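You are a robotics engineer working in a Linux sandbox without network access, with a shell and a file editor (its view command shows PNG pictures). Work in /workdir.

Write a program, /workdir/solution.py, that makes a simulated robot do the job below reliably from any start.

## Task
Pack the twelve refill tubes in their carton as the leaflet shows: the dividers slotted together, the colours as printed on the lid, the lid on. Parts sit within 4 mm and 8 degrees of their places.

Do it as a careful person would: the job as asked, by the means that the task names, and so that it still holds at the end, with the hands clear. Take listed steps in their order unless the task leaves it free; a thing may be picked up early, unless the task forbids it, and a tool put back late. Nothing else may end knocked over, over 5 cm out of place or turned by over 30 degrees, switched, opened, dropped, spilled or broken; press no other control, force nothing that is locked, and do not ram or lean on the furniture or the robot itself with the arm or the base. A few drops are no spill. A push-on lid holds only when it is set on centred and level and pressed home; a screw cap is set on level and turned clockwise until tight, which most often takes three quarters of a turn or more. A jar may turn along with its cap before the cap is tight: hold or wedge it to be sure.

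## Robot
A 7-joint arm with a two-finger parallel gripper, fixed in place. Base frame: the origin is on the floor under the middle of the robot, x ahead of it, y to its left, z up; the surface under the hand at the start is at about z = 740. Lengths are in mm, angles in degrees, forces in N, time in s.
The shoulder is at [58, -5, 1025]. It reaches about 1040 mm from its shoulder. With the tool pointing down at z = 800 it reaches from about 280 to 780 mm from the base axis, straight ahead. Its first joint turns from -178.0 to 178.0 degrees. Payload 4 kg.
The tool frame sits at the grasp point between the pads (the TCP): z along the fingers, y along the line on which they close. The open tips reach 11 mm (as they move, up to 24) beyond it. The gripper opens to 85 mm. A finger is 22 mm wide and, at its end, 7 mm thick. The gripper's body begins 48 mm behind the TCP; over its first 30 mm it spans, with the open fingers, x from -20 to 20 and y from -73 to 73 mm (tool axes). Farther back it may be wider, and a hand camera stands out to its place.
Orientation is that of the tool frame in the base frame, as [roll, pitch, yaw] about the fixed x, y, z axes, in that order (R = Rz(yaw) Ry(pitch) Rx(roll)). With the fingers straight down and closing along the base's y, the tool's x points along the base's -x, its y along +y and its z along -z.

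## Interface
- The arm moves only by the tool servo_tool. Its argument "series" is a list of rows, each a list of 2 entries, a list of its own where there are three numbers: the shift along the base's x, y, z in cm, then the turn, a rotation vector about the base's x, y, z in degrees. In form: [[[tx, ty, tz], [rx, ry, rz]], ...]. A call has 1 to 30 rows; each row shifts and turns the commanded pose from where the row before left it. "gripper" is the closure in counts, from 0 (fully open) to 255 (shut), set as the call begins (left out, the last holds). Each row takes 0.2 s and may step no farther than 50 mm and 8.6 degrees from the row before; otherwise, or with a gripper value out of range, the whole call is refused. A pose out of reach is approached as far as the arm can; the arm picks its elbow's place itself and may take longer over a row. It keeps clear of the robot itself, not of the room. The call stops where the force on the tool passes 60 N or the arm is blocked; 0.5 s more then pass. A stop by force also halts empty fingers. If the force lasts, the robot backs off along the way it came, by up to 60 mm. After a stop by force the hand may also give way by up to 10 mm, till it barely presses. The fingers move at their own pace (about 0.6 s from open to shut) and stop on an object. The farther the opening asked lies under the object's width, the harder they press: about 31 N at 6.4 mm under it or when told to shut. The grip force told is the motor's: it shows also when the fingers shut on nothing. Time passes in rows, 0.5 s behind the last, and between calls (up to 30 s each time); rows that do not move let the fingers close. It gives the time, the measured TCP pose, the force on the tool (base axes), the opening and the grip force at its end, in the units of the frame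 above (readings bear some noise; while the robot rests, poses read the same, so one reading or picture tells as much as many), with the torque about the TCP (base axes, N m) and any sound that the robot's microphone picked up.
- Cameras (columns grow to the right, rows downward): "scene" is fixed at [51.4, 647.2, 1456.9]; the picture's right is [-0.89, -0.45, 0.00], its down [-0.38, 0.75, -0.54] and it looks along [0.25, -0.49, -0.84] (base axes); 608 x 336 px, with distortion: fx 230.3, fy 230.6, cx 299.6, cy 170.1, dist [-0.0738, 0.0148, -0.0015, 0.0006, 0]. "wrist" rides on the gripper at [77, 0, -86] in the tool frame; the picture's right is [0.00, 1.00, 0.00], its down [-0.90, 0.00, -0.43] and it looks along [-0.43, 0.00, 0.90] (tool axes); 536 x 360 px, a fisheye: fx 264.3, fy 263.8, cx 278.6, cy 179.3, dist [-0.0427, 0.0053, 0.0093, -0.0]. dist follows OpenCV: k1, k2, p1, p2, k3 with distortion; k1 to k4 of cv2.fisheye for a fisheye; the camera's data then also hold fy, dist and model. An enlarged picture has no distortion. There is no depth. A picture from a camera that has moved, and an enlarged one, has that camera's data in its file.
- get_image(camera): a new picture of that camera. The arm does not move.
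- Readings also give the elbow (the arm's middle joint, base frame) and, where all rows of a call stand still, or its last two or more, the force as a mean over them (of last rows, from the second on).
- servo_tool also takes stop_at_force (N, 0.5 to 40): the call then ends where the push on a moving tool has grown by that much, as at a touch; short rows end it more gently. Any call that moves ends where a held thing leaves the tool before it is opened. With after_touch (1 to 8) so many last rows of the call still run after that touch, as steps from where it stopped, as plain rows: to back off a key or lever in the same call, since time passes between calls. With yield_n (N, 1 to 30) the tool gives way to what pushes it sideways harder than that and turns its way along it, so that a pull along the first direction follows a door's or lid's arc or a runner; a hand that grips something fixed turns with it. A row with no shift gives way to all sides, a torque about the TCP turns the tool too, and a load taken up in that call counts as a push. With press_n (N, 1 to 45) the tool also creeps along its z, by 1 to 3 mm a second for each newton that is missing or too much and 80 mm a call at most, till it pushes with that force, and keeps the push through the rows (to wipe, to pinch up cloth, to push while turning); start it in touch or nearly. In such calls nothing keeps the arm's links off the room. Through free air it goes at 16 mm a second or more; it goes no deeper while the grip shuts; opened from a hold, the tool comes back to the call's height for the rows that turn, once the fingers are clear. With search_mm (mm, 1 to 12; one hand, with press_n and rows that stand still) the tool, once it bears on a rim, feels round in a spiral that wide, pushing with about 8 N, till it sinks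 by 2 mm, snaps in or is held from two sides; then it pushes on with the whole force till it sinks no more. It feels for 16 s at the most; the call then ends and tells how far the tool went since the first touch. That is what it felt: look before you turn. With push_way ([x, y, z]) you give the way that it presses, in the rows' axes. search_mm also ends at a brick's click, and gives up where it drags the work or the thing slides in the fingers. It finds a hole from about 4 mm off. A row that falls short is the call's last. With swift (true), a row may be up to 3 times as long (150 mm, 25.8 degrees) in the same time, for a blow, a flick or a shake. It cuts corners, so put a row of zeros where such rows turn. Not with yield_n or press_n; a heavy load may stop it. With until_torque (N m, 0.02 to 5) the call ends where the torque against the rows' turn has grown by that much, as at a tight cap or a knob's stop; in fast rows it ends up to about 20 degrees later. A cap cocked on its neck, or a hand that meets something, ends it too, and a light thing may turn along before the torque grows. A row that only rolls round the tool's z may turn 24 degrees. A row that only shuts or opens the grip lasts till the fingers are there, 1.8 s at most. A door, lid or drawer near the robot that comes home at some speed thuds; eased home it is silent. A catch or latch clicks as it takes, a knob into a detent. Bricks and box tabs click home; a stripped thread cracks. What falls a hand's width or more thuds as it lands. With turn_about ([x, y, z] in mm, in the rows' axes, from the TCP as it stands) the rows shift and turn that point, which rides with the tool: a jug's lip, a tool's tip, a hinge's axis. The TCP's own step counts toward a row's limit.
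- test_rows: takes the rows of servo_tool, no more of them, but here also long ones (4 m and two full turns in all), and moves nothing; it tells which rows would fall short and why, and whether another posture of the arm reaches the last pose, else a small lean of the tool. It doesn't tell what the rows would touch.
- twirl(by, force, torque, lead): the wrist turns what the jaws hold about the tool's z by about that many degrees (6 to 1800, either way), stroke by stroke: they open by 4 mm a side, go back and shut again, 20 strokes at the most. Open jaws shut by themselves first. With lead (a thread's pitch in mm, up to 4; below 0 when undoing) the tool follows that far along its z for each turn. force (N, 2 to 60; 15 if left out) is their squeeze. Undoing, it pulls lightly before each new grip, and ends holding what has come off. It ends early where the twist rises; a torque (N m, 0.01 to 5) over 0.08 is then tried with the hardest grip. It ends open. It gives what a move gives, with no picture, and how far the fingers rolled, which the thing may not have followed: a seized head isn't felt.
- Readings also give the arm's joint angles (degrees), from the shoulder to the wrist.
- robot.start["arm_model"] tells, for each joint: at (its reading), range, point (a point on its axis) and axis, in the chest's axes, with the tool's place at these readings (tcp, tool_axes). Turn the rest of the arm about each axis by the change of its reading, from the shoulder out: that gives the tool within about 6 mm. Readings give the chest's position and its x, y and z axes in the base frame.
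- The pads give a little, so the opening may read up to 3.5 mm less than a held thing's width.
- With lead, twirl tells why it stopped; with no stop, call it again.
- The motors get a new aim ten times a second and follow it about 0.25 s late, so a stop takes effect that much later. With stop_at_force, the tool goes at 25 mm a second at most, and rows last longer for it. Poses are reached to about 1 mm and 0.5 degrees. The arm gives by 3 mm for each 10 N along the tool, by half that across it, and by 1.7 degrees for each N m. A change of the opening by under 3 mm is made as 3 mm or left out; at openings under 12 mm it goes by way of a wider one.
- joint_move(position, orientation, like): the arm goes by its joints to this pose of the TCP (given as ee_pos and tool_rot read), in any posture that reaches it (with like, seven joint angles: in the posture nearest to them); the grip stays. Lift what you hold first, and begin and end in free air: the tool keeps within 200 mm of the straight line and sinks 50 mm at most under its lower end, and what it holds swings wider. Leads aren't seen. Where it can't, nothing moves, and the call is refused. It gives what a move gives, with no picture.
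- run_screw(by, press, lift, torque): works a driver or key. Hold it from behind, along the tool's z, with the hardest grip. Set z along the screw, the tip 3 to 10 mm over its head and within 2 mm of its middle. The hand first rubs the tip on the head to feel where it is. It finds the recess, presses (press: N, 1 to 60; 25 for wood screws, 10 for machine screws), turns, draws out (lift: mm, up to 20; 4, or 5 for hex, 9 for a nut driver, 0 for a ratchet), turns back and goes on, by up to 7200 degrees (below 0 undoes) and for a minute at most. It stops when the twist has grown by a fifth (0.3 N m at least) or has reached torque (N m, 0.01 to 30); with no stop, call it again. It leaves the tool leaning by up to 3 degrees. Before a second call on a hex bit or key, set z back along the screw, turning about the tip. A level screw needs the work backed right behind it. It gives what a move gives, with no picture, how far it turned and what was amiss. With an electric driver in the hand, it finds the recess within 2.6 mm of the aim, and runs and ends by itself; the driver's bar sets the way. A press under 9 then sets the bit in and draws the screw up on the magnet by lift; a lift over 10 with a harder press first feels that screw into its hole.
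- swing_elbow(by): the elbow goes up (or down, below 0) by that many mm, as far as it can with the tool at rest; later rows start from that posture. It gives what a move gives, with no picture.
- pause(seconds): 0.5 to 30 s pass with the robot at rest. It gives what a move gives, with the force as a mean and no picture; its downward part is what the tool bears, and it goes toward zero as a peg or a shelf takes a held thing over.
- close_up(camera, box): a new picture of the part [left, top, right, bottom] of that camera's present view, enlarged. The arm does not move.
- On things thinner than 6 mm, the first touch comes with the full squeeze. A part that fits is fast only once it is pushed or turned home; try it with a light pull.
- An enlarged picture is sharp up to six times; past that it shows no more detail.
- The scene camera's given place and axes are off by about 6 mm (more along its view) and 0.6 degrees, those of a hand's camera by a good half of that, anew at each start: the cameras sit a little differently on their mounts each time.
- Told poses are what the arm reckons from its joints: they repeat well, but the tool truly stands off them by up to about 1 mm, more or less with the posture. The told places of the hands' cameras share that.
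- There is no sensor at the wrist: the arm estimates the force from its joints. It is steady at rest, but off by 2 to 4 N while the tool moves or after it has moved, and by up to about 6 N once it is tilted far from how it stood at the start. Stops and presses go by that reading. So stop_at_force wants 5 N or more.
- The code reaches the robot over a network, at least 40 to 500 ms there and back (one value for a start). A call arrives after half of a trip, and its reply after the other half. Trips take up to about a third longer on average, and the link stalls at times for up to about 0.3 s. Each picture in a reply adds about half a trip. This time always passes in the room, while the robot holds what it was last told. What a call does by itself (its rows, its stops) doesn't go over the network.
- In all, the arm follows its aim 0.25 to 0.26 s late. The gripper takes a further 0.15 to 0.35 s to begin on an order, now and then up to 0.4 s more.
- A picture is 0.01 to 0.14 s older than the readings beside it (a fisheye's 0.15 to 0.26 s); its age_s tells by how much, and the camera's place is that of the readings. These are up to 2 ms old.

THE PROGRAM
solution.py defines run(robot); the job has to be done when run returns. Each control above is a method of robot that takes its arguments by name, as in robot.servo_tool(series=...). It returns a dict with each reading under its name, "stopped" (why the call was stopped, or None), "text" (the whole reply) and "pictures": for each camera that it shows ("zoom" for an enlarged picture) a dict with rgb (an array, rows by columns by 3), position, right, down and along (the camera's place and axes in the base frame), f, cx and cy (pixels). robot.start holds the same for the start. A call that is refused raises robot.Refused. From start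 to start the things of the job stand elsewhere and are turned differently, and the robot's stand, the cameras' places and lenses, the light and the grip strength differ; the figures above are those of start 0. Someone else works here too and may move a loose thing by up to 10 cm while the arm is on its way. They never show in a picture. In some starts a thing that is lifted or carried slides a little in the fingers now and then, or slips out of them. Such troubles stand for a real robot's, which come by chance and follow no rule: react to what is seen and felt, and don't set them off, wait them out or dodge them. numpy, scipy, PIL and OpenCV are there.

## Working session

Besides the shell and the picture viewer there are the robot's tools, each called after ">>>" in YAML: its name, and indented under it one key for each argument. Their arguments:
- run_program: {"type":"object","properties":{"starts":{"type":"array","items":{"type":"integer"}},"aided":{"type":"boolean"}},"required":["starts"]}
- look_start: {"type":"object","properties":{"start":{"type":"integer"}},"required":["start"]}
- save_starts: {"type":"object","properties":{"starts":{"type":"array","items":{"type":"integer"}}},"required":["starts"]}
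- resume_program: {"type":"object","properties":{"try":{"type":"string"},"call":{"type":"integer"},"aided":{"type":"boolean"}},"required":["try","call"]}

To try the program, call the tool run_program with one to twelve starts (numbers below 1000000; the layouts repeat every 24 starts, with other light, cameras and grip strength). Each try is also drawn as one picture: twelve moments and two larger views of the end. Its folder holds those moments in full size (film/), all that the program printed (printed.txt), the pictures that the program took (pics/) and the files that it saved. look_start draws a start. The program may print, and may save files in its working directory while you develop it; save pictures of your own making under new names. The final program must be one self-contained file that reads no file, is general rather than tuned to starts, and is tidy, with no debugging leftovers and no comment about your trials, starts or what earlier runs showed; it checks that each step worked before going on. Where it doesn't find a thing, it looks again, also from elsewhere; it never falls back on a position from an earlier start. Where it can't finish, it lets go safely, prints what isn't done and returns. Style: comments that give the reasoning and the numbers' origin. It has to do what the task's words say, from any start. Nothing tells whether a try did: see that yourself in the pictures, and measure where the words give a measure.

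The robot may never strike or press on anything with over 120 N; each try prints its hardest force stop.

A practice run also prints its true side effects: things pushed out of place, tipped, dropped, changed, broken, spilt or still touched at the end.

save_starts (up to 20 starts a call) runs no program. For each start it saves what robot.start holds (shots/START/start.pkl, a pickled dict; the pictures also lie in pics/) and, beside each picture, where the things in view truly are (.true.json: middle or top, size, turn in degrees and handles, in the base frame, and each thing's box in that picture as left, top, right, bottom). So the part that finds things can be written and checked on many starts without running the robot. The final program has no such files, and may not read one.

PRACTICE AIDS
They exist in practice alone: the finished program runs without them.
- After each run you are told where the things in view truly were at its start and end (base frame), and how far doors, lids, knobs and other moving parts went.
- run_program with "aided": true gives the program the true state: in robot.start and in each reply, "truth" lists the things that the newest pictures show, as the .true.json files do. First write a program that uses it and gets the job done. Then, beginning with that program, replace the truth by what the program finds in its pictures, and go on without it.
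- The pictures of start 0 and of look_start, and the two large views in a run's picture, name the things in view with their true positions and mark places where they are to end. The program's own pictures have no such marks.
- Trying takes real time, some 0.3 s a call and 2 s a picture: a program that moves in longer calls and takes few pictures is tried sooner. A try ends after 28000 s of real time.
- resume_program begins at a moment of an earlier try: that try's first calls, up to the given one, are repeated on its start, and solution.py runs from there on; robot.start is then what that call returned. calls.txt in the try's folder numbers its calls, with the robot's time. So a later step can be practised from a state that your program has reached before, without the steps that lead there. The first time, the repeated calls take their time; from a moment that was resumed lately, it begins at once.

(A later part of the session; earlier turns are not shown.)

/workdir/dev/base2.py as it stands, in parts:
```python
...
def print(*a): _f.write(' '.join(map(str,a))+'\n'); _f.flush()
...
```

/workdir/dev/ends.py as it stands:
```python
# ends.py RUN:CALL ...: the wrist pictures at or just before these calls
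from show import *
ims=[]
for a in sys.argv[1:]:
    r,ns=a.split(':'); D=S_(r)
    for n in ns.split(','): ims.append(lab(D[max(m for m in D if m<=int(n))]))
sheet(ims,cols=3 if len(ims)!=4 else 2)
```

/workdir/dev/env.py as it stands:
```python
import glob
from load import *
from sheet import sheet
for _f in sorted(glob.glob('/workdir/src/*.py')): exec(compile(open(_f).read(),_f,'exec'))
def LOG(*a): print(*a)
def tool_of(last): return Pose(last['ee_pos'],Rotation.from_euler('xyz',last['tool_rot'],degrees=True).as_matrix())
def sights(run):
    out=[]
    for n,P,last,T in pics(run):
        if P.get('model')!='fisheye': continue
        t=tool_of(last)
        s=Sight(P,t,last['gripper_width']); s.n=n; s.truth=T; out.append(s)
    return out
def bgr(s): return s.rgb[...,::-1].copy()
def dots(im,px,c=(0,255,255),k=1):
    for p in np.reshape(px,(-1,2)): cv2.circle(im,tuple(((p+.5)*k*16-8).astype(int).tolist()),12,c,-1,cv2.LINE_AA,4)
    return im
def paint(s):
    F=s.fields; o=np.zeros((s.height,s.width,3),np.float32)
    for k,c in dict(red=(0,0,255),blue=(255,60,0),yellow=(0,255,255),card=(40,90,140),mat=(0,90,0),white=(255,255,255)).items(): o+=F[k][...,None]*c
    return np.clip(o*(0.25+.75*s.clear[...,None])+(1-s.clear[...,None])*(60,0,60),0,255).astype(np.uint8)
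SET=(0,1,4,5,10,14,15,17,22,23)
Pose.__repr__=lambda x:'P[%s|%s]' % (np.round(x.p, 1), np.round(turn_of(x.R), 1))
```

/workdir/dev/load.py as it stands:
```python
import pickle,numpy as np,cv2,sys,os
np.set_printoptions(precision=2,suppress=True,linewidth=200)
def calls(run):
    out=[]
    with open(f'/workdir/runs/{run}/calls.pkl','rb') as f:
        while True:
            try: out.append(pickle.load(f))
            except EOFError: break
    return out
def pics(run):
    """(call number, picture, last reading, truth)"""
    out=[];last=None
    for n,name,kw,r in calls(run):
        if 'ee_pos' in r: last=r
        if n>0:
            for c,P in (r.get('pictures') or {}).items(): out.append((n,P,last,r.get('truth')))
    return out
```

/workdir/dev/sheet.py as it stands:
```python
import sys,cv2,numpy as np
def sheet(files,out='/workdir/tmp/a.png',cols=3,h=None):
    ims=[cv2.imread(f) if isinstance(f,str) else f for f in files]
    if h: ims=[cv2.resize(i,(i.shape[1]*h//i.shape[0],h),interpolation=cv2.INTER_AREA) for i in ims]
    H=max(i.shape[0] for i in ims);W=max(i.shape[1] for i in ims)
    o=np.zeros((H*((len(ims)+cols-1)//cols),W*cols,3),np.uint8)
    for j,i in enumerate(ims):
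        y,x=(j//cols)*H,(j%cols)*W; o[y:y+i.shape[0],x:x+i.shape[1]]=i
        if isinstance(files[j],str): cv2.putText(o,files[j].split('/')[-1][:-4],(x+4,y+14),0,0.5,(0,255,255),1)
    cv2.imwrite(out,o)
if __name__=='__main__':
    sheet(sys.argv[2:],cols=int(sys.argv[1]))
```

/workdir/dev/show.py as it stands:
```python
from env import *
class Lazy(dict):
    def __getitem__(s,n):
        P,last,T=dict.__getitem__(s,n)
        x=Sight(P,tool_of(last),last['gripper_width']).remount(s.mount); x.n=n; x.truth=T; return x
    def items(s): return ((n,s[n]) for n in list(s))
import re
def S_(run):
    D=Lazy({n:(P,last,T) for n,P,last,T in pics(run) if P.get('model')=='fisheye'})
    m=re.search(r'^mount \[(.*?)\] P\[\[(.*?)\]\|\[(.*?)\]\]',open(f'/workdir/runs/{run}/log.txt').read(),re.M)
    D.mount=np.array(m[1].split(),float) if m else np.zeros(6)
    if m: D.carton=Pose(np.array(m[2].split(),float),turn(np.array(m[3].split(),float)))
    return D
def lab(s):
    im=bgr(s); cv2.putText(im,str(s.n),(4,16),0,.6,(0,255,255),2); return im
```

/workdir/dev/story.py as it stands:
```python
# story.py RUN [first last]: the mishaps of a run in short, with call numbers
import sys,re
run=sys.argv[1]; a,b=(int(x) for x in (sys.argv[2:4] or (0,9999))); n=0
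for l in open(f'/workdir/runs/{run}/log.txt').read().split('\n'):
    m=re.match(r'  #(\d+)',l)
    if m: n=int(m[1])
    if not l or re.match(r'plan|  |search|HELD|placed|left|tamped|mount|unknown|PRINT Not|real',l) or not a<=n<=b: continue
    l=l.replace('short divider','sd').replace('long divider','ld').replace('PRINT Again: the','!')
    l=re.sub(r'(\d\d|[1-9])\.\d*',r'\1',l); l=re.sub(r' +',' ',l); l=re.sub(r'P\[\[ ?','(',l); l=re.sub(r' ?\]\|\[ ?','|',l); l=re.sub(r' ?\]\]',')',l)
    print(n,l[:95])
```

>>> run_program:
  starts: [100,101,102,103,104,105,106,107,108,109,110,111]
  aided: true

```text
start 100: the program ran to its end; ended at 661 s after 355 calls; force stops 0; side effects: none; picture: runs/049_start100/film.png
truly, at the start (base frame, mm): tube carton middle [314.0, 519.0, 775.0], turned 39.0 degrees; short divider middle [35.0, 663.0, 770.0], turned 47.0 degrees; short divider middle [58.0, 641.0, 770.0], turned 47.0 degrees; short divider middle [82.0, 620.0, 770.0], turned 47.0 degrees; short divider middle [105.0, 598.0, 770.0], turned 47.0 degrees; short divider middle [129.0, 576.0, 770.0], turned 47.0 degrees; long divider middle [133.0, 710.0, 770.0], turned -48.0 degrees; red refill tube middle [488.0, 217.0, 770.0], turned 41.0 degrees; blue refill tube middle [808.0, 396.0, 770.0], turned -51.0 degrees; yellow refill tube middle [552.0, 186.0, 770.0], turned -19.0 degrees; yellow refill tube middle [650.0, 157.0, 770.0], turned 139.0 degrees; red refill tube middle [479.0, 489.0, 770.0], turned 55.0 degrees; blue refill tube middle [452.0, 389.0, 770.0], turned -17.0 degrees; blue refill tube middle [593.0, 245.0, 770.0], turned 35.0 degrees; red refill tube middle [572.0, 389.0, 770.0], turned -78.0 degrees; yellow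 refill tube middle [546.0, 275.0, 770.0], turned 143.0 degrees
truly, at the end (base frame, mm): tube carton middle [317.0, 522.0, 775.0], turned 39.0 degrees; tube carton lid middle [317.0, 522.0, 812.0], turned 39.0 degrees; short divider holder middle [84.0, 618.0, 752.0], turned 47.0 degrees; long divider holder middle [133.0, 711.0, 752.0], turned -48.0 degrees; leaflet middle [647.0, 633.0, 873.0], turned -48.0 degrees
2 lines; []

start 101: the program ran to its end; ended at 598 s after 340 calls; force stops 0; side effects: none; picture: runs/049_start101/film.png
truly, at the start (base frame, mm): tube carton middle [578.0, 160.0, 775.0], turned -83.0 degrees; short divider middle [397.0, 539.0, 770.0], turned -10.0 degrees; short divider middle [391.0, 507.0, 770.0], turned -10.0 degrees; short divider middle [385.0, 476.0, 770.0], turned -10.0 degrees; short divider middle [379.0, 445.0, 770.0], turned -10.0 degrees; short divider middle [373.0, 413.0, 770.0], turned -10.0 degrees; long divider middle [496.0, 469.0, 770.0], turned -81.0 degrees; red refill tube middle [327.0, -106.0, 770.0], turned -176.0 degrees; blue refill tube middle [513.0, -247.0, 770.0], turned 4.0 degrees; yellow refill tube middle [654.0, -257.0, 770.0], turned 115.0 degrees; yellow refill tube middle [330.0, -271.0, 770.0], turned -76.0 degrees; red refill tube middle [378.0, -48.0, 770.0], turned -41.0 degrees; blue refill tube middle [483.0, -86.0, 770.0], turned -100.0 degrees; blue refill tube middle [566.0, -150.0, 770.0], turned 49.0 degrees; red refill tube middle [371.0, -192.0, 770.0], turned 103.0 degrees; yellow refill tube middle [383.0, 157.0, 770.0], turned 157.0 degrees
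truly, at the end (base frame, mm): tube carton middle [580.0, 160.0, 775.0], turned -83.0 degrees; tube carton lid middle [580.0, 160.0, 812.0], turned -83.0 degrees; leaflet middle [788.0, 110.0, 873.0], turned -95.0 degrees; long divider holder middle [496.0, 469.0, 752.0], turned -82.0 degrees; short divider holder middle [385.0, 477.0, 752.0], turned -11.0 degrees
2 lines; []

start 102: the program ran to its end; ended at 742 s after 384 calls; force stops 0; side effects: none; picture: runs/049_start102/film.png
truly, at the start (base frame, mm): tube carton middle [232.0, 496.0, 775.0], turned -43.0 degrees; short divider middle [-74.0, 620.0, 770.0], turned 41.0 degrees; short divider middle [-53.0, 596.0, 770.0], turned 41.0 degrees; short divider middle [-32.0, 572.0, 770.0], turned 41.0 degrees; short divider middle [-11.0, 548.0, 770.0], turned 41.0 degrees; short divider middle [10.0, 524.0, 770.0], turned 41.0 degrees; long divider middle [-6.0, 697.0, 770.0], turned -43.0 degrees; red refill tube middle [553.0, 255.0, 770.0], turned 144.0 degrees; blue refill tube middle [425.0, 306.0, 770.0], turned -40.0 degrees; yellow refill tube middle [585.0, 195.0, 770.0], turned 41.0 degrees; yellow refill tube middle [428.0, 103.0, 770.0], turned 70.0 degrees; red refill tube middle [374.0, 182.0, 770.0], turned -60.0 degrees; blue refill tube middle [103.0, 452.0, 770.0], turned 135.0 degrees; blue refill tube middle [283.0, 307.0, 770.0], turned -171.0 degrees; red refill tube middle [504.0, 215.0, 770.0], turned -25.0 degrees; yellow refill tube middle [310.0, 598.0, 770.0], turned -152.0 degrees
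truly, at the end (base frame, mm): tube carton lid middle [232.0, 499.0, 812.0], turned 136.0 degrees; leaflet middle [454.0, 700.0, 873.0], turned -51.0 degrees; short divider holder middle [-32.0, 572.0, 752.0], turned 41.0 degrees; long divider holder middle [-6.0, 698.0, 752.0], turned -43.0 degrees
3 lines; []

start 103: the program ran to its end; ended at 1454 s after 595 calls; force stops 0; side effects: none; picture: runs/049_start103/film.png
truly, at the start (base frame, mm): tube carton middle [335.0, 497.0, 775.0], turned -56.0 degrees; short divider middle [32.0, 581.0, 770.0], turned 30.0 degrees; short divider middle [48.0, 553.0, 770.0], turned 30.0 degrees; short divider middle [64.0, 526.0, 770.0], turned 30.0 degrees; short divider middle [81.0, 498.0, 770.0], turned 30.0 degrees; short divider middle [97.0, 471.0, 770.0], turned 30.0 degrees; long divider middle [66.0, 684.0, 770.0], turned -47.0 degrees; red refill tube middle [256.0, 326.0, 770.0], turned -139.0 degrees; blue refill tube middle [617.0, 234.0, 770.0], turned -178.0 degrees; yellow refill tube middle [529.0, 277.0, 770.0], turned -167.0 degrees; yellow refill tube middle [538.0, 385.0, 770.0], turned 29.0 degrees; red refill tube middle [319.0, 211.0, 770.0], turned 108.0 degrees; blue refill tube middle [607.0, 404.0, 770.0], turned -104.0 degrees; blue refill tube middle [332.0, 327.0, 770.0], turned -69.0 degrees; red refill tube middle [445.0, 118.0, 770.0], turned 34.0 degrees; yellow refill tube middle [490.0, 556.0, 770.0], turned -48.0 degrees
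truly, at the end (base frame, mm): tube carton middle [337.0, 498.0, 775.0], turned -56.0 degrees; short divider middle [288.0, 571.0, 763.0], turned 34.0 degrees; short divider middle [312.0, 535.0, 763.0], turned 35.0 degrees; short divider middle [337.0, 498.0, 763.0], turned 34.0 degrees; short divider middle [362.0, 462.0, 763.0], turned 34.0 degrees; short divider middle [387.0, 426.0, 763.0], turned 34.0 degrees; long divider middle [338.0, 498.0, 763.0], turned -56.0 degrees; red refill tube middle [256.0, 577.0, 773.0], turned -76.0 degrees; blue refill tube middle [282.0, 541.0, 773.0], turned -133.0 degrees; yellow refill tube middle [308.0, 504.0, 773.0], turned -152.0 degrees; yellow refill tube middle [344.0, 528.0, 773.0], turned 15.0 degrees; red refill tube middle [418.0, 421.0, 773.0], turned 178.0 degrees; blue refill tube middle [394.0, 456.0, 773.0], turned -158.0 degrees; blue refill tube middle [294.0, 603.0, 773.0], turned 9.0 degrees; red refill tube middle [355.0, 431.0, 773.0], turned 53.0 degrees; yellow refill tube middle [368.0, 492.0, 773.0], turned -105.0 degrees
4 lines; ['Stopped: the lid was not found']

start 104: the program ran to its end; ended at 1479 s after 646 calls; force stops 0; side effects: none; picture: runs/049_start104/film.png
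truly, at the start (base frame, mm): tube carton middle [407.0, 491.0, 775.0], turned -45.0 degrees; short divider middle [81.0, 635.0, 770.0], turned 19.0 degrees; short divider middle [91.0, 605.0, 770.0], turned 19.0 degrees; short divider middle [102.0, 575.0, 770.0], turned 19.0 degrees; short divider middle [113.0, 545.0, 770.0], turned 19.0 degrees; short divider middle [123.0, 515.0, 770.0], turned 19.0 degrees; long divider middle [184.0, 671.0, 770.0], turned -48.0 degrees; red refill tube middle [505.0, 546.0, 770.0], turned 155.0 degrees; blue refill tube middle [504.0, 147.0, 770.0], turned 178.0 degrees; yellow refill tube middle [308.0, 419.0, 770.0], turned -172.0 degrees; yellow refill tube middle [602.0, 74.0, 770.0], turned -77.0 degrees; red refill tube middle [260.0, 377.0, 770.0], turned 58.0 degrees; blue refill tube middle [679.0, 284.0, 770.0], turned 156.0 degrees; blue refill tube middle [438.0, 301.0, 770.0], turned -49.0 degrees; red refill tube middle [586.0, 283.0, 770.0], turned 18.0 degrees; yellow refill tube middle [532.0, 234.0, 770.0], turned 8.0 degrees
truly, at the end (base frame, mm): tube carton middle [407.0, 493.0, 775.0], turned -45.0 degrees; short divider middle [345.0, 555.0, 763.0], turned 45.0 degrees; short divider middle [376.0, 524.0, 763.0], turned 45.0 degrees; short divider middle [407.0, 493.0, 763.0], turned 45.0 degrees; short divider middle [438.0, 462.0, 763.0], turned 45.0 degrees; short divider middle [469.0, 431.0, 763.0], turned 45.0 degrees; long divider middle [407.0, 493.0, 763.0], turned -45.0 degrees; red refill tube middle [438.0, 430.0, 773.0], turned 9.0 degrees; blue refill tube middle [345.0, 586.0, 773.0], turned -72.0 degrees; yellow refill tube middle [374.0, 491.0, 773.0], turned -175.0 degrees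; yellow refill tube middle [407.0, 526.0, 773.0], turned -70.0 degrees; red refill tube middle [499.0, 431.0, 773.0], turned -38.0 degrees; blue refill tube middle [469.0, 462.0, 773.0], turned 169.0 degrees; blue refill tube middle [469.0, 399.0, 773.0], turned -133.0 degrees; red refill tube middle [312.0, 554.0, 773.0], turned 127.0 degrees; yellow refill tube middle [407.0, 462.0, 773.0], turned 28.0 degrees
4 lines; ['Stopped: the lid was not found']

start 105: the program ran to its end; ended at 992 s after 499 calls; force stops 0; side effects: none; picture: runs/049_start105/film.png
truly, at the start (base frame, mm): tube carton middle [446.0, 541.0, 775.0], turned -50.0 degrees; short divider middle [81.0, 624.0, 770.0], turned 68.0 degrees; short divider middle [111.0, 612.0, 770.0], turned 68.0 degrees; short divider middle [140.0, 601.0, 770.0], turned 68.0 degrees; short divider middle [170.0, 589.0, 770.0], turned 68.0 degrees; short divider middle [200.0, 577.0, 770.0], turned 68.0 degrees; long divider middle [205.0, 703.0, 770.0], turned -39.0 degrees; red refill tube middle [659.0, 211.0, 770.0], turned -43.0 degrees; blue refill tube middle [652.0, 322.0, 770.0], turned 125.0 degrees; yellow refill tube middle [659.0, 421.0, 770.0], turned 164.0 degrees; yellow refill tube middle [714.0, 253.0, 770.0], turned -100.0 degrees; red refill tube middle [395.0, 404.0, 770.0], turned 138.0 degrees; blue refill tube middle [308.0, 363.0, 770.0], turned -62.0 degrees; blue refill tube middle [540.0, 328.0, 770.0], turned -38.0 degrees; red refill tube middle [562.0, 130.0, 770.0], turned 16.0 degrees; yellow refill tube middle [423.0, 275.0, 770.0], turned -98.0 degrees
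truly, at the end (base frame, mm): tube carton lid middle [451.0, 540.0, 812.0], turned -49.0 degrees; leaflet middle [698.0, 717.0, 873.0], turned -40.0 degrees; long divider holder middle [205.0, 704.0, 752.0], turned -40.0 degrees; short divider holder middle [138.0, 602.0, 752.0], turned 68.0 degrees
5 lines; []

start 106: the program ran to its end; ended at 719 s after 393 calls; force stops 0; side effects: none; picture: runs/049_start106/film.png
truly, at the start (base frame, mm): tube carton middle [413.0, 473.0, 775.0], turned -105.0 degrees; short divider middle [33.0, 642.0, 770.0], turned 42.0 degrees; short divider middle [54.0, 618.0, 770.0], turned 42.0 degrees; short divider middle [76.0, 594.0, 770.0], turned 42.0 degrees; short divider middle [97.0, 571.0, 770.0], turned 42.0 degrees; short divider middle [119.0, 547.0, 770.0], turned 42.0 degrees; long divider middle [166.0, 666.0, 770.0], turned -43.0 degrees; red refill tube middle [299.0, 320.0, 770.0], turned 80.0 degrees; blue refill tube middle [709.0, 213.0, 770.0], turned 106.0 degrees; yellow refill tube middle [543.0, 216.0, 770.0], turned 20.0 degrees; yellow refill tube middle [615.0, 397.0, 770.0], turned 38.0 degrees; red refill tube middle [795.0, 380.0, 770.0], turned 4.0 degrees; blue refill tube middle [557.0, 371.0, 770.0], turned 109.0 degrees; blue refill tube middle [743.0, 72.0, 770.0], turned 174.0 degrees; red refill tube middle [603.0, 170.0, 770.0], turned -21.0 degrees; yellow refill tube middle [729.0, 291.0, 770.0], turned 77.0 degrees
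truly, at the end (base frame, mm): tube carton middle [414.0, 474.0, 775.0], turned -105.0 degrees; tube carton lid middle [413.0, 476.0, 812.0], turned 75.0 degrees; leaflet middle [684.0, 625.0, 873.0], turned -46.0 degrees; long divider holder middle [165.0, 665.0, 752.0], turned -43.0 degrees; short divider holder middle [77.0, 593.0, 752.0], turned 44.0 degrees
3 lines; []

start 107: the program ran to its end; ended at 641 s after 351 calls; force stops 0; side effects: none; picture: runs/049_start107/film.png
truly, at the start (base frame, mm): tube carton middle [359.0, 405.0, 775.0], turned -46.0 degrees; short divider middle [-40.0, 571.0, 770.0], turned 43.0 degrees; short divider middle [-18.0, 548.0, 770.0], turned 43.0 degrees; short divider middle [4.0, 525.0, 770.0], turned 43.0 degrees; short divider middle [26.0, 501.0, 770.0], turned 43.0 degrees; short divider middle [48.0, 478.0, 770.0], turned 43.0 degrees; long divider middle [62.0, 602.0, 770.0], turned -40.0 degrees; red refill tube middle [523.0, 139.0, 770.0], turned -174.0 degrees; blue refill tube middle [319.0, 210.0, 770.0], turned -31.0 degrees; yellow refill tube middle [224.0, 407.0, 770.0], turned -45.0 degrees; yellow refill tube middle [515.0, 16.0, 770.0], turned -4.0 degrees; red refill tube middle [613.0, 219.0, 770.0], turned -86.0 degrees; blue refill tube middle [274.0, 255.0, 770.0], turned 50.0 degrees; blue refill tube middle [464.0, 448.0, 770.0], turned -12.0 degrees; red refill tube middle [517.0, 238.0, 770.0], turned -114.0 degrees; yellow refill tube middle [644.0, 289.0, 770.0], turned -138.0 degrees
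truly, at the end (base frame, mm): tube carton middle [362.0, 407.0, 775.0], turned -45.0 degrees; tube carton lid middle [362.0, 408.0, 812.0], turned 135.0 degrees; leaflet middle [590.0, 569.0, 873.0], turned -50.0 degrees; long divider holder middle [62.0, 602.0, 752.0], turned -40.0 degrees; short divider holder middle [6.0, 523.0, 752.0], turned 44.0 degrees
2 lines; []

start 108: the program ran to its end; ended at 1277 s after 503 calls; force stops 0; side effects: none; picture: runs/049_start108/film.png
truly, at the start (base frame, mm): tube carton middle [437.0, 413.0, 775.0], turned -47.0 degrees; short divider middle [94.0, 551.0, 770.0], turned 34.0 degrees; short divider middle [112.0, 525.0, 770.0], turned 34.0 degrees; short divider middle [130.0, 498.0, 770.0], turned 34.0 degrees; short divider middle [148.0, 472.0, 770.0], turned 34.0 degrees; short divider middle [166.0, 445.0, 770.0], turned 34.0 degrees; long divider middle [185.0, 601.0, 770.0], turned -47.0 degrees; red refill tube middle [447.0, 561.0, 770.0], turned -65.0 degrees; blue refill tube middle [593.0, 261.0, 770.0], turned 108.0 degrees; yellow refill tube middle [236.0, 325.0, 770.0], turned -115.0 degrees; yellow refill tube middle [784.0, 89.0, 770.0], turned -166.0 degrees; red refill tube middle [621.0, 191.0, 770.0], turned 14.0 degrees; blue refill tube middle [538.0, 483.0, 770.0], turned 68.0 degrees; blue refill tube middle [370.0, 199.0, 770.0], turned -25.0 degrees; red refill tube middle [619.0, 401.0, 770.0], turned 35.0 degrees; yellow refill tube middle [273.0, 437.0, 770.0], turned 172.0 degrees
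truly, at the end (base frame, mm): tube carton middle [440.0, 414.0, 775.0], turned -47.0 degrees; short divider middle [380.0, 478.0, 763.0], turned 43.0 degrees; short divider middle [410.0, 446.0, 763.0], turned 43.0 degrees; short divider middle [440.0, 414.0, 763.0], turned 43.0 degrees; short divider middle [470.0, 382.0, 763.0], turned 43.0 degrees; short divider middle [500.0, 349.0, 763.0], turned 43.0 degrees; long divider middle [440.0, 414.0, 763.0], turned -47.0 degrees; red refill tube middle [470.0, 350.0, 773.0], turned -81.0 degrees; blue refill tube middle [380.0, 446.0, 773.0], turned 135.0 degrees; yellow refill tube middle [408.0, 415.0, 773.0], turned -116.0 degrees; yellow refill tube middle [471.0, 413.0, 773.0], turned -168.0 degrees; red refill tube middle [348.0, 479.0, 773.0], turned 113.0 degrees; blue refill tube middle [502.0, 380.0, 773.0], turned 21.0 degrees; blue refill tube middle [380.0, 510.0, 773.0], turned 68.0 degrees; red refill tube middle [412.0, 477.0, 773.0], turned 23.0 degrees; yellow refill tube middle [442.0, 446.0, 773.0], turned 106.0 degrees
3 lines; ['Stopped: the lid was not found']

start 109: the program ran to its end; ended at 2550 s after 1096 calls; force stops 0; side effects: none; picture: runs/049_start109/film.png
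truly, at the start (base frame, mm): tube carton middle [346.0, 582.0, 775.0], turned -54.0 degrees; short divider middle [-80.0, 689.0, 770.0], turned 42.0 degrees; short divider middle [-59.0, 665.0, 770.0], turned 42.0 degrees; short divider middle [-37.0, 641.0, 770.0], turned 42.0 degrees; short divider middle [-16.0, 617.0, 770.0], turned 42.0 degrees; short divider middle [5.0, 593.0, 770.0], turned 42.0 degrees; long divider middle [85.0, 656.0, 770.0], turned -34.0 degrees; red refill tube middle [363.0, 388.0, 770.0], turned -134.0 degrees; blue refill tube middle [389.0, 323.0, 770.0], turned -52.0 degrees; yellow refill tube middle [691.0, 411.0, 770.0], turned -17.0 degrees; yellow refill tube middle [533.0, 130.0, 770.0], turned -84.0 degrees; red refill tube middle [588.0, 404.0, 770.0], turned 161.0 degrees; blue refill tube middle [478.0, 424.0, 770.0], turned 93.0 degrees; blue refill tube middle [651.0, 289.0, 770.0], turned 32.0 degrees; red refill tube middle [247.0, 341.0, 770.0], turned -151.0 degrees; yellow refill tube middle [467.0, 212.0, 770.0], turned 130.0 degrees
truly, at the end (base frame, mm): tube carton middle [345.0, 583.0, 775.0], turned -55.0 degrees; short divider middle [295.0, 656.0, 763.0], turned 35.0 degrees; short divider middle [320.0, 620.0, 763.0], turned 35.0 degrees; short divider middle [345.0, 584.0, 763.0], turned 35.0 degrees; long divider middle [345.0, 584.0, 763.0], turned -56.0 degrees; red refill tube middle [264.0, 661.0, 773.0], turned -76.0 degrees; yellow refill tube middle [314.0, 589.0, 773.0], turned 139.0 degrees; yellow refill tube middle [351.0, 615.0, 773.0], turned -123.0 degrees; red refill tube middle [326.0, 650.0, 773.0], turned 112.0 degrees; blue refill tube middle [290.0, 625.0, 773.0], turned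 90.0 degrees; blue refill tube middle [401.0, 542.0, 773.0], turned -3.0 degrees; yellow refill tube middle [339.0, 553.0, 773.0], turned 145.0 degrees; yellow refill tube middle [377.0, 578.0, 773.0], turned -164.0 degrees; blue refill tube middle [301.0, 687.0, 773.0], turned 134.0 degrees; tube carton lid middle [218.0, 524.0, 778.0], turned -56.0 degrees; long divider holder middle [85.0, 656.0, 752.0], turned -35.0 degrees
25 lines; ['Stopped: a lid would not go in']

start 110: the program ran to its end; ended at 982 s after 450 calls; force stops 0; side effects: none; picture: runs/049_start110/film.png
truly, at the start (base frame, mm): tube carton middle [722.0, 186.0, 775.0], turned -91.0 degrees; short divider middle [487.0, 587.0, 770.0], turned 3.0 degrees; short divider middle [489.0, 555.0, 770.0], turned 3.0 degrees; short divider middle [491.0, 523.0, 770.0], turned 3.0 degrees; short divider middle [492.0, 491.0, 770.0], turned 3.0 degrees; short divider middle [494.0, 459.0, 770.0], turned 3.0 degrees; long divider middle [586.0, 448.0, 770.0], turned -90.0 degrees; red refill tube middle [578.0, -54.0, 770.0], turned 88.0 degrees; blue refill tube middle [706.0, -193.0, 770.0], turned 60.0 degrees; yellow refill tube middle [591.0, 117.0, 770.0], turned 24.0 degrees; yellow refill tube middle [669.0, 12.0, 770.0], turned -81.0 degrees; red refill tube middle [444.0, 45.0, 770.0], turned 86.0 degrees; blue refill tube middle [570.0, -315.0, 770.0], turned 133.0 degrees; blue refill tube middle [502.0, -131.0, 770.0], turned 98.0 degrees; red refill tube middle [590.0, 23.0, 770.0], turned -179.0 degrees; yellow refill tube middle [632.0, -241.0, 770.0], turned -31.0 degrees
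truly, at the end (base frame, mm): tube carton middle [722.0, 184.0, 775.0], turned -92.0 degrees; red refill tube middle [703.0, 294.0, 773.0], turned 178.0 degrees; blue refill tube middle [742.0, 116.0, 773.0], turned 39.0 degrees; yellow refill tube middle [701.0, 206.0, 773.0], turned 18.0 degrees; yellow refill tube middle [699.0, 161.0, 773.0], turned -109.0 degrees; red refill tube middle [741.0, 73.0, 773.0], turned 10.0 degrees; blue refill tube middle [699.0, 76.0, 773.0], turned -119.0 degrees; red refill tube middle [699.0, 118.0, 773.0], turned -169.0 degrees; blue refill tube middle [702.0, 249.0, 773.0], turned -30.0 degrees; tube carton lid middle [735.0, 212.0, 833.0], turned 89.0 degrees
3 lines; ['Stopped: the lid was not found']

start 111: the program ran to its end; ended at 1436 s after 586 calls; force stops 0; side effects: none; picture: runs/049_start111/film.png
truly, at the start (base frame, mm): tube carton middle [335.0, 505.0, 775.0], turned -42.0 degrees; short divider middle [17.0, 572.0, 770.0], turned 54.0 degrees; short divider middle [43.0, 553.0, 770.0], turned 54.0 degrees; short divider middle [69.0, 534.0, 770.0], turned 54.0 degrees; short divider middle [95.0, 516.0, 770.0], turned 54.0 degrees; short divider middle [121.0, 497.0, 770.0], turned 54.0 degrees; long divider middle [53.0, 698.0, 770.0], turned -51.0 degrees; red refill tube middle [516.0, 379.0, 770.0], turned -107.0 degrees; blue refill tube middle [506.0, 189.0, 770.0], turned -67.0 degrees; yellow refill tube middle [653.0, 143.0, 770.0], turned 50.0 degrees; yellow refill tube middle [488.0, 323.0, 770.0], turned 125.0 degrees; red refill tube middle [265.0, 417.0, 770.0], turned -11.0 degrees; blue refill tube middle [243.0, 303.0, 770.0], turned 138.0 degrees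; blue refill tube middle [496.0, 485.0, 770.0], turned -11.0 degrees; red refill tube middle [640.0, 309.0, 770.0], turned 20.0 degrees; yellow refill tube middle [383.0, 306.0, 770.0], turned -160.0 degrees
truly, at the end (base frame, mm): tube carton middle [337.0, 506.0, 775.0], turned -42.0 degrees; short divider middle [272.0, 565.0, 763.0], turned 48.0 degrees; short divider middle [305.0, 536.0, 763.0], turned 47.0 degrees; short divider middle [337.0, 506.0, 763.0], turned 48.0 degrees; short divider middle [370.0, 477.0, 763.0], turned 47.0 degrees; short divider middle [402.0, 447.0, 763.0], turned 47.0 degrees; long divider middle [338.0, 506.0, 763.0], turned -42.0 degrees; red refill tube middle [240.0, 564.0, 773.0], turned -10.0 degrees; yellow refill tube middle [369.0, 507.0, 773.0], turned 51.0 degrees; yellow refill tube middle [337.0, 538.0, 773.0], turned 99.0 degrees; red refill tube middle [433.0, 448.0, 773.0], turned 58.0 degrees; blue refill tube middle [270.0, 597.0, 773.0], turned -139.0 degrees; blue refill tube middle [402.0, 477.0, 773.0], turned -55.0 degrees; red refill tube middle [304.0, 567.0, 773.0], turned 28.0 degrees; yellow refill tube middle [339.0, 475.0, 773.0], turned -144.0 degrees; yellow refill tube middle [306.0, 504.0, 773.0], turned 175.0 degrees
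3 lines; ['Stopped: the lid was not found']
```

```bash
cd /workdir/dev; for s in 103 104 108 109 110 111; do echo "== $s"; python3 story.py 049_start$s | grep -v 'has left' | sed -n '/TAKE lid/,$p' | head -9 | cut -c1-150; done; python3 - <<'E'
import re
from PIL import Image
import glob
for s in (103,104,108,109,110,111):
    print(s, sorted(glob.glob(f'/workdir/runs/049_start{s}/film/*'))[-3:])
E
```

```text
== 103
356 TAKE lid (178 810 766|0. 0. 130) True
365 way fault [22, 19, 25, 14, 20, 31, 17, 9, 26, 31, 13, 21, 6, 27, 17, 11, 22, 18, 15, 17]
366 DROP lid
368 ! lid slipped out of the fingers
375 hunt lid (344 500 784|-1 -0.3 -55) 0.19
379 hunt lid (346 495 774|2 4 124) 0.41
385 hunt lid (340 497 786|20 -11 -55) 0.26
387 hunt lid (347 496 774|-3 -0.6 -56) 0.42
393 hunt lid (338 499 784|-11 -17 124) 0.26
== 104
326 TAKE lid (220 780 768|0. 0. 136) True
334 way fault [25, 19, 24, 15, 21, 29, 17, 10, 23, 30, 13, 20, 6, 23, 17, 11, 20, 17, 15, 16]
335 DROP lid
337 ! lid slipped out of the fingers
343 hunt lid (412 496 788|-5 3 -44) 0.20
347 hunt lid (416 493 778|0.2 -1 -45) 0.41
353 hunt lid (403 498 793|-7 -8 133) 0.26
355 hunt lid (416 493 781|2 -1 -45) 0.42
361 hunt lid (402 495 782|-7 1 134) 0.27
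== 108
315 TAKE lid (247 712 768|0. 0. 146) True
324 DROP lid
326 ! lid slipped out of the fingers
332 hunt lid (436 414 803|-0.6 1 133) 0.17
336 hunt lid (431 442 863|-4 -99 82) 0.11
338 hunt lid (445 408 786|6 14 131) 0.17
340 hunt lid (436 414 793|14 -11 -48) 0.21
342 hunt lid (438 420 800|-22 2 -50) 0.29
348 hunt lid (442 410 782|14 -7 -46) 0.25
== 109
444 TAKE lid (124 813 768|0. 0. 136) True
455 in hand [0.06 0.41 0.33] [0.18 0.14 0.12]
456 DROP lid
458 ! lid slipped out of the fingers
468 hunt lid (347 594 783|-14 8 -55) 0.20
472 hunt lid (353 582 786|-2 1 -54) 0.39
478 hunt lid (343 585 782|11 -6 -55) 0.27
480 TAKE lid (219 525 768|0. 0. 122) True
483 ! lid was not where it had been seen
== 110
336 TAKE lid (712 564 767|0. 0. 78) True
345 DROP lid
347 ! lid slipped out of the fingers
353 hunt lid (793 165 813|22 29 85) 0.14
357 hunt lid (740 171 812|10 -15 91) 0.24
359 hunt lid (800 211 811|-9 5 -89) 0.29
365 hunt lid (795 209 811|-24 14 -91) 0.17
367 hunt lid (806 212 793|-10 13 -87) 0.15
369 hunt lid (739 212 824|-13 9 -88) 0.37
== 111
348 TAKE lid (148 780 767|0. 0. 126) True
357 DROP lid
359 ! lid slipped out of the fingers
365 hunt lid (340 505 786|16 -6 -42) 0.20
369 hunt lid (305 556 890|105 60 -102) 0.16
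371 hunt lid (337 508 799|-19 -49 131) 0.14
373 hunt lid (342 501 784|9 -0.5 -41) 0.26
379 hunt lid (335 506 782|3 -0.8 138) 0.27
381 hunt lid (341 510 776|4 6 137) 0.34
103 ['/workdir/runs/049_start103/film/09_1039s.png', '/workdir/runs/049_start103/film/10_1288s.png', '/workdir/runs/049_start103/film/11_1454s.png']
104 ['/workdir/runs/049_start104/film/09_1033s.png', '/workdir/runs/049_start104/film/10_1276s.png', '/workdir/runs/049_start104/film/11_1479s.png']
108 ['/workdir/runs/049_start108/film/09_926s.png', '/workdir/runs/049_start108/film/10_1144s.png', '/workdir/runs/049_start108/film/11_1277s.png']
109 ['/workdir/runs/049_start109/film/09_1597s.png', '/workdir/runs/049_start109/film/10_2080s.png', '/workdir/runs/049_start109/film/11_2550s.png']
110 ['/workdir/runs/049_start110/film/09_730s.png', '/workdir/runs/049_start110/film/10_856s.png', '/workdir/runs/049_start110/film/11_982s.png']
111 ['/workdir/runs/049_start111/film/09_1000s.png', '/workdir/runs/049_start111/film/10_1240s.png', '/workdir/runs/049_start111/film/11_1436s.png']
```

```bash
cd /workdir/dev; python3 ends.py 049_start103:371,375 049_start104:339,343 049_start108:330 049_start109:480,483 049_start110:351 049_start111:363; python3 - <<'E'
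from env import *
for s,n0 in ((103,366),(104,335),(108,324),(109,456),(110,345),(111,357)):
    C=calls(f'049_start{s}')
    seen=[(n,x) for n,_,_,r in C[n0:] for x in (r.get('truth') or []) if 'lid' in x['name']]
    print(s,len(seen),seen[:1],seen[-1:], C[n0][3].get('ee_pos'))
E
```

```text
103 0 [] [] [150.8, 569.4, 895.9]
104 0 [] [] [200.6, 500.8, 897.5]
108 0 [] [] [322.7, 635.0, 898.7]
109 0 [] [] [242.0, 523.9, 899.0]
110 0 [] [] [736.7, 257.0, 896.4]
111 0 [] [] [225.0, 703.0, 897.7]
```

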